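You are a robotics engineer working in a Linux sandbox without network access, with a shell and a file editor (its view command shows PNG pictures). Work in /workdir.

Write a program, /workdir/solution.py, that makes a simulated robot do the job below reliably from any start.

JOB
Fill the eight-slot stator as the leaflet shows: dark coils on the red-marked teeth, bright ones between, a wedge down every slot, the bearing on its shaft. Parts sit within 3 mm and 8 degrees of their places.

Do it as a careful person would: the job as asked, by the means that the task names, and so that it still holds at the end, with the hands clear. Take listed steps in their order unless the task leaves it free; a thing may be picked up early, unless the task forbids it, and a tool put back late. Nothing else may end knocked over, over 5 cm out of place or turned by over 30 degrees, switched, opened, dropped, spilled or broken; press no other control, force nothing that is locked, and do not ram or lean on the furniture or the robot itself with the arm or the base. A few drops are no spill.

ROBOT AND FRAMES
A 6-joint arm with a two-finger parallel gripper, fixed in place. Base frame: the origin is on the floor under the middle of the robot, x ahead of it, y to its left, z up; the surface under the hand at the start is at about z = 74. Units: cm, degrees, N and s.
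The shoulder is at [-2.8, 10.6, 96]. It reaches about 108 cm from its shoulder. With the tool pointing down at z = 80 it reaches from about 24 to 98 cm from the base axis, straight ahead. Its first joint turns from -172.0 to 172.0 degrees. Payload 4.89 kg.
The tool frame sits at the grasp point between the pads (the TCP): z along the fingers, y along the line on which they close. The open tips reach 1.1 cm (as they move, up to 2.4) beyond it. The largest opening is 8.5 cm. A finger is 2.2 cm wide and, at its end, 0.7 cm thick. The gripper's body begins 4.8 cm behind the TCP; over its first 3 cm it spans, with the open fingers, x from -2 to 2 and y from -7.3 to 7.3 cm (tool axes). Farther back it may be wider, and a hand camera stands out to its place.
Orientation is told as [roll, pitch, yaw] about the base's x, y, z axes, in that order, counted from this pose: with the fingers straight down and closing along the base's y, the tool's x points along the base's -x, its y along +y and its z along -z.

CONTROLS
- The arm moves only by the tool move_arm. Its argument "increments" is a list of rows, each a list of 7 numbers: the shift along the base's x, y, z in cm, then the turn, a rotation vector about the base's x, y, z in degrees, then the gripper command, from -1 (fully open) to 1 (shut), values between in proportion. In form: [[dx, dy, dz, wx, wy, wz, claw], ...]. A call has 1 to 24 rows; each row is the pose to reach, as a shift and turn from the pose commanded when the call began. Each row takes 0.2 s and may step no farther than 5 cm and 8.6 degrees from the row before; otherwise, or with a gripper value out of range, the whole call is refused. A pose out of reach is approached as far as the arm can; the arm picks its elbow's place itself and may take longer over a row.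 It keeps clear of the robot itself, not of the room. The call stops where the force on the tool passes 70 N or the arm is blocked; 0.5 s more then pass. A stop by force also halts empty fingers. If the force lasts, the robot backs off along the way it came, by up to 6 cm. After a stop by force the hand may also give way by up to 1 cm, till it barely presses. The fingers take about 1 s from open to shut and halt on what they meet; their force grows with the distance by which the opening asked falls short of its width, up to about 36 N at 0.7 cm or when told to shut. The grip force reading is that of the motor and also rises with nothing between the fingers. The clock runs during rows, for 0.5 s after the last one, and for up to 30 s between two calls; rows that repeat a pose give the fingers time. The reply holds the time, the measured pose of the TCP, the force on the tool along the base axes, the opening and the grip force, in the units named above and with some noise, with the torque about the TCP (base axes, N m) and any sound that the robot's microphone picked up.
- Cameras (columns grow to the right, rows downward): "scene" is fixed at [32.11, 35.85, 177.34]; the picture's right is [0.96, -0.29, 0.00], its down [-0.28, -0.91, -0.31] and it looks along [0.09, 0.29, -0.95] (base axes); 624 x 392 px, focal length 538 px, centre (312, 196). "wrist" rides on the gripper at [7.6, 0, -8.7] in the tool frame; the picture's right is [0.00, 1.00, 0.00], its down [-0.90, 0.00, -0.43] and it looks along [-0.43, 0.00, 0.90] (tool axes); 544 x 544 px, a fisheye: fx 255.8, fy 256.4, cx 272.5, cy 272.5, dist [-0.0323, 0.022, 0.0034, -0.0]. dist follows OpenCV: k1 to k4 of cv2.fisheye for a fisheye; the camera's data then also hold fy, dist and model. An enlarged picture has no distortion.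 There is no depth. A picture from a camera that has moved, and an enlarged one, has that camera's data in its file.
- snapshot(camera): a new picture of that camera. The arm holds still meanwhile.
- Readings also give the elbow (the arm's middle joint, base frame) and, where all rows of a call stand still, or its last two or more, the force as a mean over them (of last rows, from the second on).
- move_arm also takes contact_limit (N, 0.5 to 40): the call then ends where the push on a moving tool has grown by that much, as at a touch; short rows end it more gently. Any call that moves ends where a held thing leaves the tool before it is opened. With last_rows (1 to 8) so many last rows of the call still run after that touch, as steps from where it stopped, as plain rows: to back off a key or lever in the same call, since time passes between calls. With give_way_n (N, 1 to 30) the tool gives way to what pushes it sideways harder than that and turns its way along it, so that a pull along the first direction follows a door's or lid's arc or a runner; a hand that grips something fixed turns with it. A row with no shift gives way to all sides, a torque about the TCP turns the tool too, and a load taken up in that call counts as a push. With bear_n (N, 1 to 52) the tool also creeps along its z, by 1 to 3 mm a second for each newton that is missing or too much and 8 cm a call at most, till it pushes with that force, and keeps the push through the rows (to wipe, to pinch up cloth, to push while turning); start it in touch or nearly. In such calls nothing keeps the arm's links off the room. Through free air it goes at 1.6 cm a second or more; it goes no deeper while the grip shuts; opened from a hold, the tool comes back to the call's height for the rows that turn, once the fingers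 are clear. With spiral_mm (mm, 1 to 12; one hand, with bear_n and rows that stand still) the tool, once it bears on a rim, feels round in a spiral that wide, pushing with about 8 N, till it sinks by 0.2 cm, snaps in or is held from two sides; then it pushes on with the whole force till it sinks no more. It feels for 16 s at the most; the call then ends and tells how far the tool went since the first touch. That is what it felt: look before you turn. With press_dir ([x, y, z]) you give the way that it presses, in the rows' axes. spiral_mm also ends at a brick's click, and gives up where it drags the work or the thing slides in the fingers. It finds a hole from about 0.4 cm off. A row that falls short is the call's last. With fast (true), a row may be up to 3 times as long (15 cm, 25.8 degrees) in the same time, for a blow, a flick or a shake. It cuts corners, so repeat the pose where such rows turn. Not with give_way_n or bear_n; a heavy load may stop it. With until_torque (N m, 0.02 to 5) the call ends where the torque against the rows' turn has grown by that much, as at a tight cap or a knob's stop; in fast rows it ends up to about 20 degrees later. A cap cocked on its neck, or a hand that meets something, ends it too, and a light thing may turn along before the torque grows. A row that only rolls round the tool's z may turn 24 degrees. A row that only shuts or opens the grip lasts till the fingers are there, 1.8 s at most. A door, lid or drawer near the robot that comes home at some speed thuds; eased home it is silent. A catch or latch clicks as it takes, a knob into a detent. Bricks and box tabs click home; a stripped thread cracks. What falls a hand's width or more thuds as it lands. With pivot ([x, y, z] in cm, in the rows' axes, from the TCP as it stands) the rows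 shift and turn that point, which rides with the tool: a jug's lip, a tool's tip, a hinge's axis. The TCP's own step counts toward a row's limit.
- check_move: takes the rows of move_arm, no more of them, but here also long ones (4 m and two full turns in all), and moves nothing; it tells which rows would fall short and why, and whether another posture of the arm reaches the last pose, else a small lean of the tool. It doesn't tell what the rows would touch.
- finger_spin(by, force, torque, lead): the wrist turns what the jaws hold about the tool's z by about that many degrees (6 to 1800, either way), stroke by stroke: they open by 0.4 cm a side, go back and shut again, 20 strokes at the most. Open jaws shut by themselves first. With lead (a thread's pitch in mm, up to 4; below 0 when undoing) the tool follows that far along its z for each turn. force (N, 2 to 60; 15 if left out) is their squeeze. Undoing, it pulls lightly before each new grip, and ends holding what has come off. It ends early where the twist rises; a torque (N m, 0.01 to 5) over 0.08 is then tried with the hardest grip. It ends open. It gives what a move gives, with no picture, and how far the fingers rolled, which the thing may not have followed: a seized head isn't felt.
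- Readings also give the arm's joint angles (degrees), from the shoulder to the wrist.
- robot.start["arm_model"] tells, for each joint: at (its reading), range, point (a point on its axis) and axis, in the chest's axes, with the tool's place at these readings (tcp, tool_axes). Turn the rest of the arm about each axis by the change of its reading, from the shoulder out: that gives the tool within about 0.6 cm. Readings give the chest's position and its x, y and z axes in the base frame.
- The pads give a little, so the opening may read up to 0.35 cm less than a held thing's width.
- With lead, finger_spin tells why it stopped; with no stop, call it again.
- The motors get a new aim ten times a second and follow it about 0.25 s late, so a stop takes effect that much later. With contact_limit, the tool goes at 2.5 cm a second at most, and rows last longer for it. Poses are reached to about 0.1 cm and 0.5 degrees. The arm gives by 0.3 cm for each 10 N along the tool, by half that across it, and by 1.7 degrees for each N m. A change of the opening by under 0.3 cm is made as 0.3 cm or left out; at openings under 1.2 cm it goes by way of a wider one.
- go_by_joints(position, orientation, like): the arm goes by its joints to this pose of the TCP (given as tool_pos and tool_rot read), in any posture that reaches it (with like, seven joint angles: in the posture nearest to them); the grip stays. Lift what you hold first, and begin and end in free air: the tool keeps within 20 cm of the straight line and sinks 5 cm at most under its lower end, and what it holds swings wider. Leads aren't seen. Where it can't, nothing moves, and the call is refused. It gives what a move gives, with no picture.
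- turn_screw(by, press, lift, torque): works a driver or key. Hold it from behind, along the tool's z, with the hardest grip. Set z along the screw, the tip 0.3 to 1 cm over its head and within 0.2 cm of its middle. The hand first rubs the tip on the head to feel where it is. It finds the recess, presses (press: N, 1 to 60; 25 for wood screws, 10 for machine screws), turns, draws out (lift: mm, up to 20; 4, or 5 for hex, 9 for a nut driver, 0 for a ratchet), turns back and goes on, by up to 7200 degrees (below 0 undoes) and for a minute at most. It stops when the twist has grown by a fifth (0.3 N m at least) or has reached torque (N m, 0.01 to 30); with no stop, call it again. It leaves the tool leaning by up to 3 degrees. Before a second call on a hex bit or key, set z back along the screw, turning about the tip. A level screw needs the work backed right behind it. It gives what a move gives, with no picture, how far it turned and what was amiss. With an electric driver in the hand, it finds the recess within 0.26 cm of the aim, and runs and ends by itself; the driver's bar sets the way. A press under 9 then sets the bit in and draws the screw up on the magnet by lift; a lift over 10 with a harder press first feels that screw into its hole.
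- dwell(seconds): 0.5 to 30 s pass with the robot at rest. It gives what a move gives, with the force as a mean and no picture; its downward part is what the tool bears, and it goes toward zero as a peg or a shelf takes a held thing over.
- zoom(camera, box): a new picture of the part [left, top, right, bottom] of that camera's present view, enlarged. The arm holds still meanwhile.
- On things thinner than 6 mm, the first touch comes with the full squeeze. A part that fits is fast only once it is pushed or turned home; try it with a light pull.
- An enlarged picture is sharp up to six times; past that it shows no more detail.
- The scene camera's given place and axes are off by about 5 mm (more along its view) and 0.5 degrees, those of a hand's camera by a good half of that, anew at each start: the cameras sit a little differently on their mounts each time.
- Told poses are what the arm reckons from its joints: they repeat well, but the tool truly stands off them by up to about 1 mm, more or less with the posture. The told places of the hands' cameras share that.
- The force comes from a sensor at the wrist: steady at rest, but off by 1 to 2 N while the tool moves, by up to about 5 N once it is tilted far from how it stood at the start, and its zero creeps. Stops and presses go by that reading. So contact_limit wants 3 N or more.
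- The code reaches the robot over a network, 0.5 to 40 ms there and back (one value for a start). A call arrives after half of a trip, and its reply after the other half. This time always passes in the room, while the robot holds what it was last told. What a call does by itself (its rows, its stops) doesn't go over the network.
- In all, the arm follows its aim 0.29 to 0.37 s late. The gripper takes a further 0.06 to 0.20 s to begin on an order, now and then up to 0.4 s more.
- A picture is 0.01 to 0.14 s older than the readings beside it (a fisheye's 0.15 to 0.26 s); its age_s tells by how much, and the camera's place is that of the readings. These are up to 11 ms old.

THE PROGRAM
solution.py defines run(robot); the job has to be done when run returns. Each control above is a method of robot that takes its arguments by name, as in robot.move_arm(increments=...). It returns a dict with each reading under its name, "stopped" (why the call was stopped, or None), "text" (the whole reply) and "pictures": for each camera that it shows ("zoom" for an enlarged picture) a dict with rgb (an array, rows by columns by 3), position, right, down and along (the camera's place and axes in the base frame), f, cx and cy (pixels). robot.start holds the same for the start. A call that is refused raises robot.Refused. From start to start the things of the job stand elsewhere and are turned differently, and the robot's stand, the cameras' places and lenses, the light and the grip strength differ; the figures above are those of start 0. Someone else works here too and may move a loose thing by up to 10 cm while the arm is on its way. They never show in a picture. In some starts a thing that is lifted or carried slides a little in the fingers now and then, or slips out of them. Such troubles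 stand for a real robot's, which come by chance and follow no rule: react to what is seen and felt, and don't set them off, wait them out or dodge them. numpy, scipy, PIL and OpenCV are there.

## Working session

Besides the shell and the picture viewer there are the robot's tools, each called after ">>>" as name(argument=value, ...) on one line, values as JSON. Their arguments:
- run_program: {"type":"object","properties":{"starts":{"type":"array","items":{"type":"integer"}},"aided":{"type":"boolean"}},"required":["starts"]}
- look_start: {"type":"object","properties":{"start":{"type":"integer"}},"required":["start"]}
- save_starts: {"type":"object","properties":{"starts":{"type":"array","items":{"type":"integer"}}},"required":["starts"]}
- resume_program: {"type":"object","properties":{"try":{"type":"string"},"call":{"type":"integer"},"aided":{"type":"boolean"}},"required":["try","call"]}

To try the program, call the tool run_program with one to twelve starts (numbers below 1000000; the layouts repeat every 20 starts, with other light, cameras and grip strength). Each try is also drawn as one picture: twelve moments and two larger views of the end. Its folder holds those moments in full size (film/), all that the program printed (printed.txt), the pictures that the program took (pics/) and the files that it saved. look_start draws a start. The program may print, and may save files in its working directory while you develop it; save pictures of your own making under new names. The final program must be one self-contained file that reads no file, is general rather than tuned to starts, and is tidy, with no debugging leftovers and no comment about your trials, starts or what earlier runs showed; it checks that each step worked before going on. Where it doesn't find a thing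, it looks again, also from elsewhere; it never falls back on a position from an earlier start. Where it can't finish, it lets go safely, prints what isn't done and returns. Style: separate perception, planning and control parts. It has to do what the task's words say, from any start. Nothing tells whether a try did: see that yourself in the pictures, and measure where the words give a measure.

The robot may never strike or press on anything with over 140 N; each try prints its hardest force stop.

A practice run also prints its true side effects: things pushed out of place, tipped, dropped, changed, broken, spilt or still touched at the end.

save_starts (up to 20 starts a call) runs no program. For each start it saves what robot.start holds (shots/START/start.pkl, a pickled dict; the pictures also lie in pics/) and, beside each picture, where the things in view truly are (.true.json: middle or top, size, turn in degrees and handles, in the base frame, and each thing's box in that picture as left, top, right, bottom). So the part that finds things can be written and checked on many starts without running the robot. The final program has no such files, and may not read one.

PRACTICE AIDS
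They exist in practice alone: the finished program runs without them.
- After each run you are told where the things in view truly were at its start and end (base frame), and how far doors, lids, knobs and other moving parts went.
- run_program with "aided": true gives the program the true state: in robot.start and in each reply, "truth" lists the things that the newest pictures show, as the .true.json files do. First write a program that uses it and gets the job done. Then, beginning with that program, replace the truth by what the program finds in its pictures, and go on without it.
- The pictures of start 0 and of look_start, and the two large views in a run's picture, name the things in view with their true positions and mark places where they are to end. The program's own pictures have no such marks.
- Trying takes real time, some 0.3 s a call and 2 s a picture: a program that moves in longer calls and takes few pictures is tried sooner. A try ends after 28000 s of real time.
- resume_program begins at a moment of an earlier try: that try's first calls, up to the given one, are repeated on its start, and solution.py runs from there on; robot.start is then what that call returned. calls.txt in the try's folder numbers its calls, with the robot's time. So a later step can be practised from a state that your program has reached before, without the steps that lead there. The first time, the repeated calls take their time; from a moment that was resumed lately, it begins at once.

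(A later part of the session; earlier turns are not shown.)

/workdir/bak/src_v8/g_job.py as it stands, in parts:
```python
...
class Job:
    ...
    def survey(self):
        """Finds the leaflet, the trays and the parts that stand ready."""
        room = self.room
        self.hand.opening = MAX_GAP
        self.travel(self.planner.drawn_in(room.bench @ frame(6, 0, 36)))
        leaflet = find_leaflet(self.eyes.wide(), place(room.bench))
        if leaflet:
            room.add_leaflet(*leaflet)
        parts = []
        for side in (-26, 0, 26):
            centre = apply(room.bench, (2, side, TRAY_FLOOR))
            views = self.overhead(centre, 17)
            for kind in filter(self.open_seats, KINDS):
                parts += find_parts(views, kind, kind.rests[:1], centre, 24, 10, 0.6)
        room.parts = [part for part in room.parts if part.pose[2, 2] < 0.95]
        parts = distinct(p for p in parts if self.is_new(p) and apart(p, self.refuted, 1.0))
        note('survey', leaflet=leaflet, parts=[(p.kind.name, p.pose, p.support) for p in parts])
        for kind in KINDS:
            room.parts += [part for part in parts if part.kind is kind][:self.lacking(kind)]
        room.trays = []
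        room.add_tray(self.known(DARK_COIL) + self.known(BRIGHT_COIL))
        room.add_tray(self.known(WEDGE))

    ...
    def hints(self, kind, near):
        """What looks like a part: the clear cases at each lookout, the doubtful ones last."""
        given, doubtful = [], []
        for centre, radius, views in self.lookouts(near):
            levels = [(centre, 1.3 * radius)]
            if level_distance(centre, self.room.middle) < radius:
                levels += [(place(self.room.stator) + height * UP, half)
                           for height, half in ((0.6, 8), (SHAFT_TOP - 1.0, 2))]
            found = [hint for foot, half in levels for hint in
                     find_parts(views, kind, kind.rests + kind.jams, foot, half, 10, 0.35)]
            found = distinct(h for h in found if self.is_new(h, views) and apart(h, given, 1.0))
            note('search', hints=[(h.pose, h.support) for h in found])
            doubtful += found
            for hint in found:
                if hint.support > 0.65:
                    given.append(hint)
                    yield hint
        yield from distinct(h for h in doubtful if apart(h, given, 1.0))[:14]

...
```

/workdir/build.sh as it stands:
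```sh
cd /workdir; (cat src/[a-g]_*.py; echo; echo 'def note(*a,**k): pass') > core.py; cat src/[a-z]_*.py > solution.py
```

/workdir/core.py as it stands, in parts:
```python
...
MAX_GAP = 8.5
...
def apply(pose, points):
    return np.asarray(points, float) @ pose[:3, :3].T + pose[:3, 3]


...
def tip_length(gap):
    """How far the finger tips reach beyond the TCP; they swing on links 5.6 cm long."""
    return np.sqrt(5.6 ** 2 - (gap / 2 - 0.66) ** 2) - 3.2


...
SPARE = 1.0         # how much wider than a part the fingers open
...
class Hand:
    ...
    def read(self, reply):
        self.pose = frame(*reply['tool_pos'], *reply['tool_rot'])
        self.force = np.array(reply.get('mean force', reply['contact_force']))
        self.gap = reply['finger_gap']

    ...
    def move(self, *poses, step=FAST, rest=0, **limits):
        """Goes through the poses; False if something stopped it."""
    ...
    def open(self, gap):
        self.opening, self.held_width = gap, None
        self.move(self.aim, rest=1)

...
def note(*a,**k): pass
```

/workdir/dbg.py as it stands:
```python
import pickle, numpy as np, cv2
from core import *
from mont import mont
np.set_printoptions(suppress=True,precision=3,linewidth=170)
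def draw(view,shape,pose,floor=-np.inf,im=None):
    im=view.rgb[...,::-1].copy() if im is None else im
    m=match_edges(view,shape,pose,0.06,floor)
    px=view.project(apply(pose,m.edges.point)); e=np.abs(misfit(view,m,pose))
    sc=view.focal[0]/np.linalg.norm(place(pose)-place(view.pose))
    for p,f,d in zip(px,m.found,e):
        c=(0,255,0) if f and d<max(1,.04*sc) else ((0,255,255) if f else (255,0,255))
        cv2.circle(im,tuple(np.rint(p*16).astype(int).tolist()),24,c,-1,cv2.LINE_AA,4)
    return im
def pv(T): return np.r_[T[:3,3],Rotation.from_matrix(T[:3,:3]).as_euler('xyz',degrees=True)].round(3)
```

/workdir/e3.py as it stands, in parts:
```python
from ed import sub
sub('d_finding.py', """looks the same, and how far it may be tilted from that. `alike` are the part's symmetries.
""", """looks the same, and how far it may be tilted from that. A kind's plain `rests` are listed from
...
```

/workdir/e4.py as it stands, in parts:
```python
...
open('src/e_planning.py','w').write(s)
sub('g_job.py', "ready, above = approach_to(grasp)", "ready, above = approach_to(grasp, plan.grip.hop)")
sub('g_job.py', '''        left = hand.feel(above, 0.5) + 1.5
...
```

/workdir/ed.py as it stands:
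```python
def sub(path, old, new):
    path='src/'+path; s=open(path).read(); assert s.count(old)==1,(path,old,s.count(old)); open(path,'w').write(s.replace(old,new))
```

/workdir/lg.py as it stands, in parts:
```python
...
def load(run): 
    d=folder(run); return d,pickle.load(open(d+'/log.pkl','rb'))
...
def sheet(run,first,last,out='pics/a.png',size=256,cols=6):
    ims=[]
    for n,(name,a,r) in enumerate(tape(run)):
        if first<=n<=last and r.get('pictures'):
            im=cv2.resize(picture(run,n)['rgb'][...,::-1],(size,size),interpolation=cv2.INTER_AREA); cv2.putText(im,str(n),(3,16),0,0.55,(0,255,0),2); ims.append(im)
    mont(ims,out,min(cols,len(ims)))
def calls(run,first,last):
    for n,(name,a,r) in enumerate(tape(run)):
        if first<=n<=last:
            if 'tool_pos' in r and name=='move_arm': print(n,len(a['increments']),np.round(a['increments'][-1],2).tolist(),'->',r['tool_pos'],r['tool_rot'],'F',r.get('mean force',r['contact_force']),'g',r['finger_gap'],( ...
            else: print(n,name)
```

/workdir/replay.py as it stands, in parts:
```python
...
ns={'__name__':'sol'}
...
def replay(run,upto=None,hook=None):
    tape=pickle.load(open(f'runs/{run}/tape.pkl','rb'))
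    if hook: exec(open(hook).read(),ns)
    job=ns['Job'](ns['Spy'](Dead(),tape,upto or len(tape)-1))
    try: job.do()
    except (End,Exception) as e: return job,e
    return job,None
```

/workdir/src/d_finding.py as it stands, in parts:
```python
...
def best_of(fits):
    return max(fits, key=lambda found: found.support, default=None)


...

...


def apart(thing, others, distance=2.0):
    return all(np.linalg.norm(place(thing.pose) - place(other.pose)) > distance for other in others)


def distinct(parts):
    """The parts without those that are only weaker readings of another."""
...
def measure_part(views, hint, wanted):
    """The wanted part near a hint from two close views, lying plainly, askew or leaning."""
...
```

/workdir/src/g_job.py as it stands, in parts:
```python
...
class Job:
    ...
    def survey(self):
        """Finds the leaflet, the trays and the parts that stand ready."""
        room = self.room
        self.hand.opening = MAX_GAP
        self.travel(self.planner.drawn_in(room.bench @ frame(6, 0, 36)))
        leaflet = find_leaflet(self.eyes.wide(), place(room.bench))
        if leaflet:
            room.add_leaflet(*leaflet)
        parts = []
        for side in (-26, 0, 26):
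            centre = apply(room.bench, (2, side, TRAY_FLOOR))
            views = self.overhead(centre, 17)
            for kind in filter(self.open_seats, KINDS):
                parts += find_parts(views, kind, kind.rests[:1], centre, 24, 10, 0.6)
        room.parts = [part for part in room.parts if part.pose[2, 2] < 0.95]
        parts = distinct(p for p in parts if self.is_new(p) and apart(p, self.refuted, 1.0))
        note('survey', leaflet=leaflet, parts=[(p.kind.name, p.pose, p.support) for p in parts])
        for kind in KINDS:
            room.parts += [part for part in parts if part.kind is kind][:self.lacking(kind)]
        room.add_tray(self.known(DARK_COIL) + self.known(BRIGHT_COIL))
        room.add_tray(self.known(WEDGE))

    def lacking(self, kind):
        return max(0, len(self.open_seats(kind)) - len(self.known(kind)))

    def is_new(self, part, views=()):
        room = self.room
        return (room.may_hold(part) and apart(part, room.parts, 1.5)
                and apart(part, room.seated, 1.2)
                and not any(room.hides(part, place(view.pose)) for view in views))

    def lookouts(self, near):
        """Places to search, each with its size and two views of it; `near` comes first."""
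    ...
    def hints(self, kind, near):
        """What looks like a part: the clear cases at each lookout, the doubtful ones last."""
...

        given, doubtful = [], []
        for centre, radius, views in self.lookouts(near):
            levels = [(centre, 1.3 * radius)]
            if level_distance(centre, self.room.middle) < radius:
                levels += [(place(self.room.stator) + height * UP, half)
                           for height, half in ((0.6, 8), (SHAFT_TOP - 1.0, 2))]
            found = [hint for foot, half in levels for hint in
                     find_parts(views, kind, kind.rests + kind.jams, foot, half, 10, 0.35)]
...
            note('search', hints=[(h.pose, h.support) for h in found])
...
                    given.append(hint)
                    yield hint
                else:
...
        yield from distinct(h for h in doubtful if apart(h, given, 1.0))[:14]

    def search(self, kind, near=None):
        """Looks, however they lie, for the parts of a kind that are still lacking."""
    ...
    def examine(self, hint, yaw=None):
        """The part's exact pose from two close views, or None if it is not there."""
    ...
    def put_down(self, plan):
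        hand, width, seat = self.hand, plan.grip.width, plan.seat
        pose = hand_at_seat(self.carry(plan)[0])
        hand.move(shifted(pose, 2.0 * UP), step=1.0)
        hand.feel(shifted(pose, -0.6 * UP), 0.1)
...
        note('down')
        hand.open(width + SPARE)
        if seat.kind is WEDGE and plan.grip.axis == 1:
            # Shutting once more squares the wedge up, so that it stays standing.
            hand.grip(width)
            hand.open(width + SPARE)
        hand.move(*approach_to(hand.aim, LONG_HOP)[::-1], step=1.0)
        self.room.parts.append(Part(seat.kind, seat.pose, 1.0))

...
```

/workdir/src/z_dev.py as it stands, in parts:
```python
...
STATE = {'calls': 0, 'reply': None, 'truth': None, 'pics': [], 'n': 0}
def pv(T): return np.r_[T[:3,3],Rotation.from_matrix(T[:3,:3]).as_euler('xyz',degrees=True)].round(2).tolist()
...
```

```bash
cd /workdir && ls hook.py resume.json 2>&1; diff -rq src bak/src_v8; python - <<'E'
from ed import sub
sub('g_job.py','''        given, doubtful = [], []
        for centre, radius, views in self.lookouts(near):
''','''        def fresh(part):
            return self.is_new(part, views) and apart(part, given, 1.0)

        given, doubtful = [], []
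        for centre, radius, views in self.lookouts(near):
''')
sub('g_job.py','''            found = distinct(h for h in found if self.is_new(h, views) and apart(h, given, 1.0))
            note('search', hints=[(h.pose, h.support) for h in found])
            doubtful += found
            for hint in found:
                if hint.support > 0.65:
                    given.append(hint)
                    yield hint
''','''            found = distinct(filter(fresh, found))
            note('search', hints=[(h.pose, h.support) for h in found])
            for hint in found[:8]:
                if not is_clear(hint):
                    hint = best_of([hint, measure_part(views, hint, fresh) or hint])
                if is_clear(hint):
                    given.append(hint)
                    yield hint
                else:
                    doubtful.append(hint)
''')
sub('g_job.py','''        self.hand.opening = MAX_GAP
        for hint in self.hints(kind, near):
            if self.is_new(hint):
                self.room.parts += filter(None, [self.examine(hint)])
            if not self.lacking(kind):
                return
''','''        self.hand.opening = MAX_GAP
        faint = []
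        for hint in self.hints(kind, near):
            part = self.is_new(hint) and self.examine(hint)
            if part:
                (self.room.parts if is_clear(part) else faint).append(part)
            if not self.lacking(kind):
                return
        self.room.parts += distinct(filter(self.is_new, faint))[:self.lacking(kind)]
''')
sub('g_job.py','''        room.trays = []
        room.add_tray''','''        room.add_tray''')
sub('g_job.py','''        note('down')
        hand.open(width + SPARE)
''','''        hand.move(hand.aim, rest=5)     # a wedge stays standing only if the arm has settled
        note('down')
        hand.open(width + SPARE)
''')
sub('d_finding.py','''def apart(thing, others, distance=2.0):''','''def is_clear(part):
    """Whether a part shows better than a chance meeting of other things' edges does."""
    return part.support > part.kind.sure + 0.12


def apart(thing, others, distance=2.0):''')
E
sh build.sh; cat replay.py | head -30; python - <<'E'
import sys; sys.path.insert(0,'/workdir')
from lg import *
S={}
for d in sorted(glob.glob('runs/029_*')+glob.glob('runs/030_*')):
    d,L=load(d)
    for e in L:
        if e['tag']=='examine' and e['found'] and '029_start125' not in d: S.setdefault(e['kind'],[]).append(e['found'][0][1])
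for k,v in S.items(): print(k,len(v),np.percentile(v,[0,2,10,50]).round(2))
E
```

```text
ls: cannot access 'hook.py': No such file or directory
ls: cannot access 'resume.json': No such file or directory
"""offline replay: from replay import *; job,err=replay(run,upto) -> ns holds the program's globals"""
import pickle,sys,traceback
class End(BaseException): pass
class Dead:
    class Refused(Exception): pass
    def __getattr__(s,n):
        def f(**k): raise End(n,k)
        return f
ns={'__name__':'sol'}
exec(open('solution.py').read(),ns)
def replay(run,upto=None,hook=None):
    tape=pickle.load(open(f'runs/{run}/tape.pkl','rb'))
    if hook: exec(open(hook).read(),ns)
    job=ns['Job'](ns['Spy'](Dead(),tape,upto or len(tape)-1))
    try: job.do()
    except (End,Exception) as e: return job,e
    return job,None
dark coil 111 [0.63 0.71 0.82 0.87]
bright coil 106 [0.79 0.81 0.84 0.9 ]
wedge 267 [0.4  0.44 0.67 0.99]
bearing 25 [1. 1. 1. 1.]
```

```bash
cd /workdir && time python - <<'E'
from replay import *
job,e=replay('030_start164',664)
print(type(e),str(e)[:100],ns['STATE']['calls'])
E
echo '{"try":"030_start164","call":664}' > resume.json; grep -c . runs/030_start164/calls.txt; sed -n 662,666p runs/030_start164/calls.txt | cut -c1-120
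```

```text
tape differs at call 33 move_arm move_arm
<class 'KeyError'> 'tool_pos' 197
1385
662 899.0 s move_arm
663 900.5 s move_arm
664 901.8 s move_arm
665 906.8 s move_arm
666 906.8 s zoom
real	0m42.662s
user	0m42.422s
sys	0m0.668s
```

```bash
cd /workdir && cat > hook_old.py <<'E'
import re as _re, textwrap as _tw
def _old_until(bak, names, upto):
    src=open(f'/workdir/bak/{bak}/g_job.py').read()
    for name in names:
        m=_re.search(r'^    def %s\(.*?(?=^    def |^    # ---)'%name,src,_re.S|_re.M); scope={}
        exec(_tw.dedent(m.group(0)),globals(),scope)
        def mk(old,new): return lambda *a,**k:(old if STATE['calls']<upto else new)(*a,**k)
        setattr(Job,name,mk(scope[name],getattr(Job,name)))
_old_until('src_v8',['hints','search','put_down'],json.load(open('/workdir/resume.json'))['call'])
E
time python - <<'E'
from replay import *
job,e=replay('030_start164',664,'hook_old.py')
print(type(e),str(e)[:100],ns['STATE']['calls'])
E
```

```text
tape differs at call 33 move_arm move_arm
<class 'replay.End'> ('move_arm', {'increments': [[-7.105427357601002e-15, 0.0, 3.319711582501526, 1.1802308072140667e-16 664
real	1m39.088s
user	1m39.037s
sys	0m0.624s
```

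```bash
cd /workdir && cp hook_old.py hook.py && cat resume.json
```

```text
{"try":"030_start164","call":664}
```

>>> resume_program(try="030_start164", call=664)

```text
start 164: the program ran to its end; ended at 1915 s after 468 calls; force stops 0; side effects: none; picture: runs/033_start164/film.png
truly, at the start (base frame, cm): dark running coil middle [13.1, 73.9, 77.4], turned 45.0 degrees; broad bamboo wedge middle [46.3, 40.7, 76.8], turned 45.0 degrees; bright starting coil middle [18.0, 78.8, 77.4], turned 45.0 degrees; broad bamboo wedge middle [49.9, 37.1, 76.8], turned 45.0 degrees; dark running coil middle [21.6, 75.3, 77.4], turned 45.0 degrees; broad bamboo wedge middle [53.4, 33.6, 76.8], turned 45.0 degrees; bright starting coil middle [16.6, 70.4, 77.4], turned 45.0 degrees; broad bamboo wedge middle [56.9, 30.1, 76.8], turned 45.0 degrees; dark running coil middle [20.2, 66.8, 77.4], turned 45.0 degrees; broad bamboo wedge middle [51.3, 45.6, 76.8], turned 45.0 degrees; bright starting coil middle [25.1, 71.8, 77.4], turned 45.0 degrees; broad bamboo wedge middle [54.8, 42.1, 76.8], turned 45.0 degrees; dark running coil middle [28.6, 68.2, 77.4], turned 45.0 degrees; broad bamboo wedge middle [58.3, 38.5, 76.8], turned 45.0 degrees; bright starting coil middle [23.7, 63.3, 77.4], turned 45.0 degrees; broad bamboo wedge middle [61.9, 35.0, 76.8], turned 45.0 degrees
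truly, at the end (base frame, cm): dark running coil middle [33.0, 55.9, 82.1], turned -44.0 degrees; broad bamboo wedge middle [38.0, 58.2, 82.8], turned 69.0 degrees; bright starting coil middle [36.2, 48.9, 82.1], turned 91.0 degrees; broad bamboo wedge middle [41.0, 55.3, 82.8], turned 24.0 degrees; dark running coil middle [39.1, 50.2, 82.1], turned 136.0 degrees; broad bamboo wedge middle [33.8, 58.1, 82.8], turned 114.0 degrees; bright starting coil middle [40.3, 53.1, 82.1], turned 1.0 degrees; broad bamboo wedge middle [41.2, 51.1, 82.8], turned 159.0 degrees; dark running coil middle [38.9, 56.2, 82.1], turned 46.0 degrees; broad bamboo wedge middle [38.3, 48.1, 82.8], turned -67.0 degrees; bright starting coil middle [31.9, 53.0, 82.1], turned 1.0 degrees; broad bamboo wedge middle [31.1, 50.9, 82.8], turned -156.0 degrees; dark running coil middle [33.2, 50.0, 82.1], turned 46.0 degrees; broad bamboo wedge middle [34.1, 48.0, 82.8], turned 69.0 degrees; bright starting coil middle [36.0, 57.3, 82.1], turned 91.0 degrees; broad bamboo wedge middle [31.0, 55.0, 82.8], turned 159.0 degrees
The stator is filled.
real 1503 [(168, 'lost'), (663, 'lost'), (710, 'lost'), (733, 'held'), (751, 'lost'), (991, 'held')]
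```

```bash
cd /workdir && rm -f hook.py resume.json; python ev.py 033_start164 664 1200 | grep -E "examine|plan|grip|lost|room|drag|enter|down" | cut -c1-170 | head -60; python -c "
from lg import *
sheet('033_start164',684,760,size=240,cols=6)"
```

```text
688 examine wedge was [  51.4   31.3   75.5   79.6   53.2 -147.3] found [(array([  51.4,   31.3,   75.5,   78.3,   56.3, -148.5]), np.float64(0.89))]
692 examine wedge was [  51.4   31.3   75.5   78.3   56.3 -148.5] found [(array([ 51.4,  31.3,  75.5, -79. , -57.6,  31.3]), np.float64(0.82))]
692 plan (array([50.8, 30.5, 77.1,  6.4, 23.9, 43.1]), 2, None, array([26.1, 38.2, 76.9,  6.7, -7.9, -0.5]))
697 grip {'ok': False, 'left': 0.0}
703 examine wedge was [ 54.8  42.1  76.7   0.   -0.  134.9] found [(array([ 54.8,  42. ,  76.8,   0.3,  -0.1, -44.9]), np.float64(0.98))]
703 plan (array([ 54.8,  42. ,  79.3,   0.3,   0. , -44.9]), 1, 'slot 4', array([ 31.1,  50.9,  85.3,   0. ,   0.1, -66.3]))
707 grip {'ok': True, 'left': 0.0}
710 lost {}
719 examine wedge was [ 48.7  43.   76.3  90.    0.  -23.4] found [(array([ 48.7,  43. ,  76.4,  90.4,   0. , -23.5]), np.float64(0.89))]
723 examine wedge was [ 48.7  43.   76.4  90.4   0.  -23.5] found [(array([ 48.7,  43. ,  76.4,  90.3,  -0. , -23.5]), np.float64(0.85))]
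723 plan (array([ 47.9,  41.1,  78.7,  -0. , -46. ,  66.5]), 0, None, array([ 25.8,  39.4,  77.6,   0. ,  44.3, 150.4]))
729 grip {'ok': True, 'left': -0.09}
736 down {}
742 examine wedge was [  27.7   38.3   75.6    0.     0.  -119.6] found [(array([  26.3,   39.2,   74.1,   89.7,    0.2, -119.4]), np.float64(0.95))]
742 plan (array([ 24.5,  40.2,  76.4,  -0.2,  46. , 150.4]), 0, None, array([ 29.7,  37.2,  77.6,   0. , -43.7, 150.4]))
748 grip {'ok': True, 'left': -0.1}
751 lost {}
761 examine wedge was [  24.5   40.    74.2   90.     0.  -105.4] found [(array([  24.6,   40. ,   74.1,   89.8,    0.2, -105.3]), np.float64(0.9))]
765 examine wedge was [  24.6   40.    74.1   89.8    0.2 -105.3] found [(array([  24.6,   40. ,   74.1,   89.7,    0.2, -105.3]), np.float64(0.9))]
765 plan (array([ 22.6,  40.5,  76.4,  -0.3,  46. , 164.5]), 0, None, array([ 29.7,  37.2,  77.6,   0. , -43.7, 150.4]))
771 grip {'ok': True, 'left': -0.07}
779 down {}
785 examine wedge was [  27.7   38.3   75.6    0.     0.  -119.6] found [(array([27.7, 38.3, 75.5, -0.1,  0. , 61.2]), np.float64(0.91))]
785 plan (array([27.7, 38.3, 78. , -0.1,  0. , 61.2]), 1, 'slot 4', array([ 31.1,  50.9,  85.3,  -0. ,  -0. , 113.7]))
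789 grip {'ok': True, 'left': 0.0}
805 enter {'out': 1.45, 'ok': True}
832 examine wedge was [ 58.4  38.6  76.6  -0.   -0.  134.9] found [(array([ 58.4,  38.5,  76.8,  -0.6,   0.1, 135. ]), np.float64(0.99))]
832 plan (array([ 58.4,  38.5,  79.2,   0.6,   0. , -45. ]), 1, 'slot 5', array([ 34.1,  48. ,  85.3,   0. ,   0.1, -21.2]))
836 grip {'ok': True, 'left': 0.0}
852 enter {'out': 1.34, 'ok': True}
878 examine wedge was [ 61.9  35.   76.6  -0.   -0.  135.1] found [(array([ 61.9,  35. ,  76.8,  -0.1,   0. , 135.1]), np.float64(1.0))]
878 plan (array([ 61.9,  35. ,  79.3,   0.1,   0. , -44.9]), 1, 'slot 3', array([31. , 55. , 85.3,  0. ,  0. , 68.9]))
882 grip {'ok': True, 'left': 0.0}
898 enter {'out': 1.37, 'ok': True}
924 examine wedge was [ 51.4  31.3  75.5 -79.  -57.6  31.3] found [(array([  52.4,   30.3,   75.6,   76.8,   58.6, -149.4]), np.float64(0.97))]
924 plan (array([  50.7,   28.6,   76.9,  -11.5,   53.4, -147.3]), 2, None, array([ 27.7,  38.2,  76.8,  -0. ,  -5.3, -89.5]))
930 grip {'ok': False, 'left': 0.0}
937 examine wedge was [  52.4   30.3   75.6   76.8   58.6 -149.4] found [(array([ 52.5,  30.4,  75.7, -72.7, -64.9,  27. ]), np.float64(0.92))]
937 plan None
937 room {'neighbour': None}
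937 drag (array([ 53.2,  30.8,  79.7,   0. ,   0. , 130. ]), array([-4.213, -3.535,  0.   ]))
952 examine wedge was [  52.    29.9   75.7   86.7   52.4 -146.4] found [(array([  52.1,   30. ,   75.3,   86.5,   44.9, -146.1]), np.float64(0.93))]
956 examine wedge was [  52.1   30.    75.3   86.5   44.9 -146.1] found [(array([  52.1,   30. ,   75.3,   86.3,   46.2, -145.5]), np.float64(0.92))]
956 plan (array([51.7, 29.6, 77.4,  2.8, 24. , 38.2]), 2, None, array([ 25.8,  38.2,  77.2,   7.1, -19.6,  -1.9]))
961 grip {'ok': False, 'left': 0.0}
963 room {'neighbour': 0}
963 drag (array([ 53.2,  30.8,  79. ,   0. ,   0. , 130. ]), array([-4.213, -3.535,  0.   ]))
978 examine wedge was [  52.5   28.    74.1   90.     0.1 -130.8] found [(array([  52.5,   28. ,   74.1,   89.6,    0.3, -130.7]), np.float64(0.96))]
982 examine wedge was [  52.5   28.    74.1   89.6    0.3 -130.7] found [(array([  52.5,   28. ,   74. ,   89.7,    0.4, -130.7]), np.float64(0.95))]
982 plan (array([52.3, 27.8, 76.3,  0.3,  8. , 49.4]), 2, None, array([27.5, 38. , 76.5,  0. ,  8.4, 60.5]))
987 grip {'ok': True, 'left': -0.0}
994 down {}
1000 examine wedge was [  27.7   38.3   74.1   90.     0.  -119.5] found [(array([  27.7,   38.2,   74.1,   89.8,    0.3, -119.6]), np.float64(0.9))]
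1000 plan (array([ 25.9,  39.2,  76.3,  -0.4,  46. , 150.1]), 0, None, array([ 29.6,  37.2,  77.6,  -0. , -43.8, 150.5]))
1006 grip {'ok': True, 'left': -0.04}
1013 down {}
1019 examine wedge was [  27.7   38.3   75.6    0.     0.  -119.5] found [(array([  26.4,   39.1,   74.2,   90.3,    0.1, -119.4]), np.float64(0.95))]
1019 plan (array([ 24.6,  40.1,  76.4,  -0.1,  46. , 150.5]), 0, None, array([ 29.7,  37.2,  77.6,  -0. , -44.3, 150.5]))
1025 grip {'ok': True, 'left': -0.11}
1033 down {}
```

View /workdir/pics/a.png

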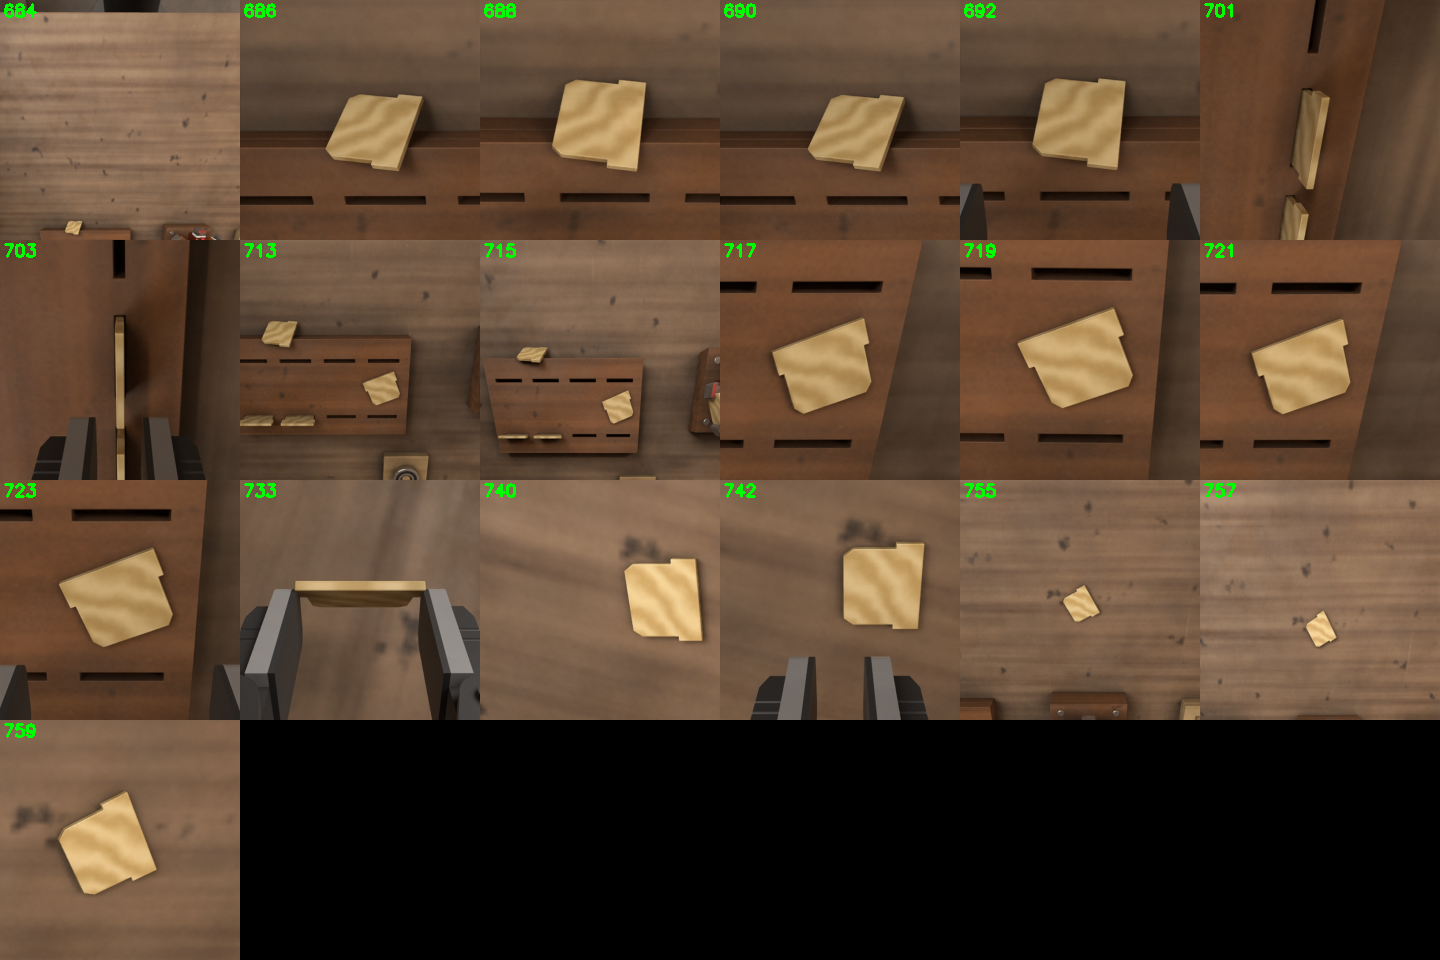

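```bash
cd /workdir && python -c "
from lg import *
calls('033_start164',695,697);calls('033_start164',928,930);calls('033_start164',959,961)
d,L=load('033_start164')
for e in L:
    if e['tag']=='plan' and e['call'] in (692,924,956):
        print(e['call'],'hold',pv(e['plan'][2]).round(2)); print(apply(e['plan'][2],[(x,0,z) for x,z in ((-1.9,1.6),(1.9,1.6),(-1.4,-1.6),(1.4,-1.6))]).round(2).tolist(), round(tip_length(3.2),2))
" | cut -c1-200
```

```text
695 3 [0.0, 0.0, -0.6, 0.0, -0.0, -0.0, 0.01] -> [50.83, 30.56, 77.12] [6.3, 23.9, 42.9] F [0.7, -0.2, -0.2] g 4.25  
696 3 [-0.0, -0.0, 0.0, 0.0, -0.0, 0.0, 1.0] -> [50.82, 30.56, 77.12] [6.3, 23.9, 42.9] F [0.64, -0.14, -0.23] g 0.0  
697 2 [0.0, -0.0, 0.0, -0.0, 0.0, -0.0, 0.01] -> [50.82, 30.56, 77.12] [6.3, 23.9, 42.9] F [0.71, -0.14, -0.28] g 4.29  
928 3 [-0.0, 0.0, -0.6, 0.0, -0.0, -0.0, 0.01] -> [50.71, 28.65, 76.86] [-11.3, 53.5, -147.1] F [-4.5, 0.1, 1.0] g 4.22  
929 3 [0.0, -0.0, 0.0, 0.0, -0.0, 0.0, 1.0] -> [50.71, 28.64, 76.9] [-11.3, 53.5, -147.1] F [-4.87, -0.23, 1.15] g 0.0  
930 2 [0.0, -0.0, 0.0, 0.0, -0.0, 0.0, 0.01] -> [50.71, 28.64, 76.9] [-11.3, 53.5, -147.1] F [-4.94, 0.09, 0.99] g 4.22  
959 3 [-0.0, -0.0, -0.6, 0.0, -0.0, -0.0, 0.08] -> [51.69, 29.55, 77.39] [3.1, 24.1, 38.0] F [0.2, -0.3, 0.3] g 3.92  
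960 3 [0.0, 0.0, 0.0, 0.0, -0.0, -0.0, 1.0] -> [51.68, 29.54, 77.38] [3.2, 23.7, 38.1] F [0.06, -0.49, 0.93] g 0.0 stopped in row 2: the held thing left the tool; the commande 
961 2 [0.0, 0.0, 0.0, 0.0, 0.0, -0.0, 0.08] -> [51.68, 29.54, 77.38] [3.2, 23.7, 38.1] F [0.16, -0.34, 0.18] g 3.89  
692 hold [  1.52   0.    -1.08 -90.   -82.03   0.  ]
[[1.26, 1.6, -2.96], [1.79, 1.6, 0.8], [1.33, -1.6, -2.47], [1.72, -1.6, 0.31]] 2.32
924 hold [-0.35 -0.   -2.68 90.    5.32  0.  ]
[[-2.24, -1.6, -2.5], [1.54, -1.6, -2.85], [-1.75, 1.6, -2.55], [1.04, 1.6, -2.8]] 2.32
956 hold [   1.39    0.     -1.7    90.     70.28 -180.  ]
[[2.03, 1.6, 0.09], [0.75, 1.6, -3.49], [1.86, -1.6, -0.38], [0.91, -1.6, -3.02]] 2.32
```

```bash
cd /workdir && ls && ls hook.py resume.json 2>&1; cp -r src bak/src_v9; cat final.sh; sh final.sh; python lint.py; wc final.py; grep -n "note(" final.py | head
```

```text
a.out
an1.py
an2.py
an3.py
an4.py
b.out
bak
build.sh
calib.pkl
core.py
dbg.py
devlib.py
e1.py
e2.py
e3.py
e4.py
e5.py
ed.py
ev.py
final.py
final.sh
geo.py
hook_drop.py
hook_inject.py
hook_old.py
hook_stand.py
inject.json
kit.py
lg.py
lint.py
main.py
mont.py
pics
r3.sh
rep.py
rep2.py
replay.py
runs
shots
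solution.py
src
stand.json
start0
survey.py
t1.py
t10.py
t11.py
t12.py
t13.py
t14.py
t15.py
t16.py
t17.py
t18.py
t19.py
t2.py
t20.py
t21.py
t22.py
t23.py
t24.py
t25.py
t26.py
t27.old
t27.out
t27.py
t28.py
t29.py
t3.py
t30.py
t31.py
t32.py
t33.py
t34.py
t35.py
t36.py
t37.py
t38.py
t39.py
t4.py
t40.py
t41.py
t42.py
t43.py
t44.py
t45.py
t46.py
t47.py
t48.py
t49.py
t5.py
t50.py
t51.py
t52.py
t53.py
t54.py
t55.py
t56.py
t57.py
t6.py
t7.py
t8.py
t9.py
wedge_att.pkl
x_ready.npy
x_stator.npy
ls: cannot access 'hook.py': No such file or directory
ls: cannot access 'resume.json': No such file or directory
cd /workdir; cat src/[a-g]_*.py | grep -v '^\s*note(' > final.py
unused def run
2132 lines False
 2131 11587 98412 final.py
```

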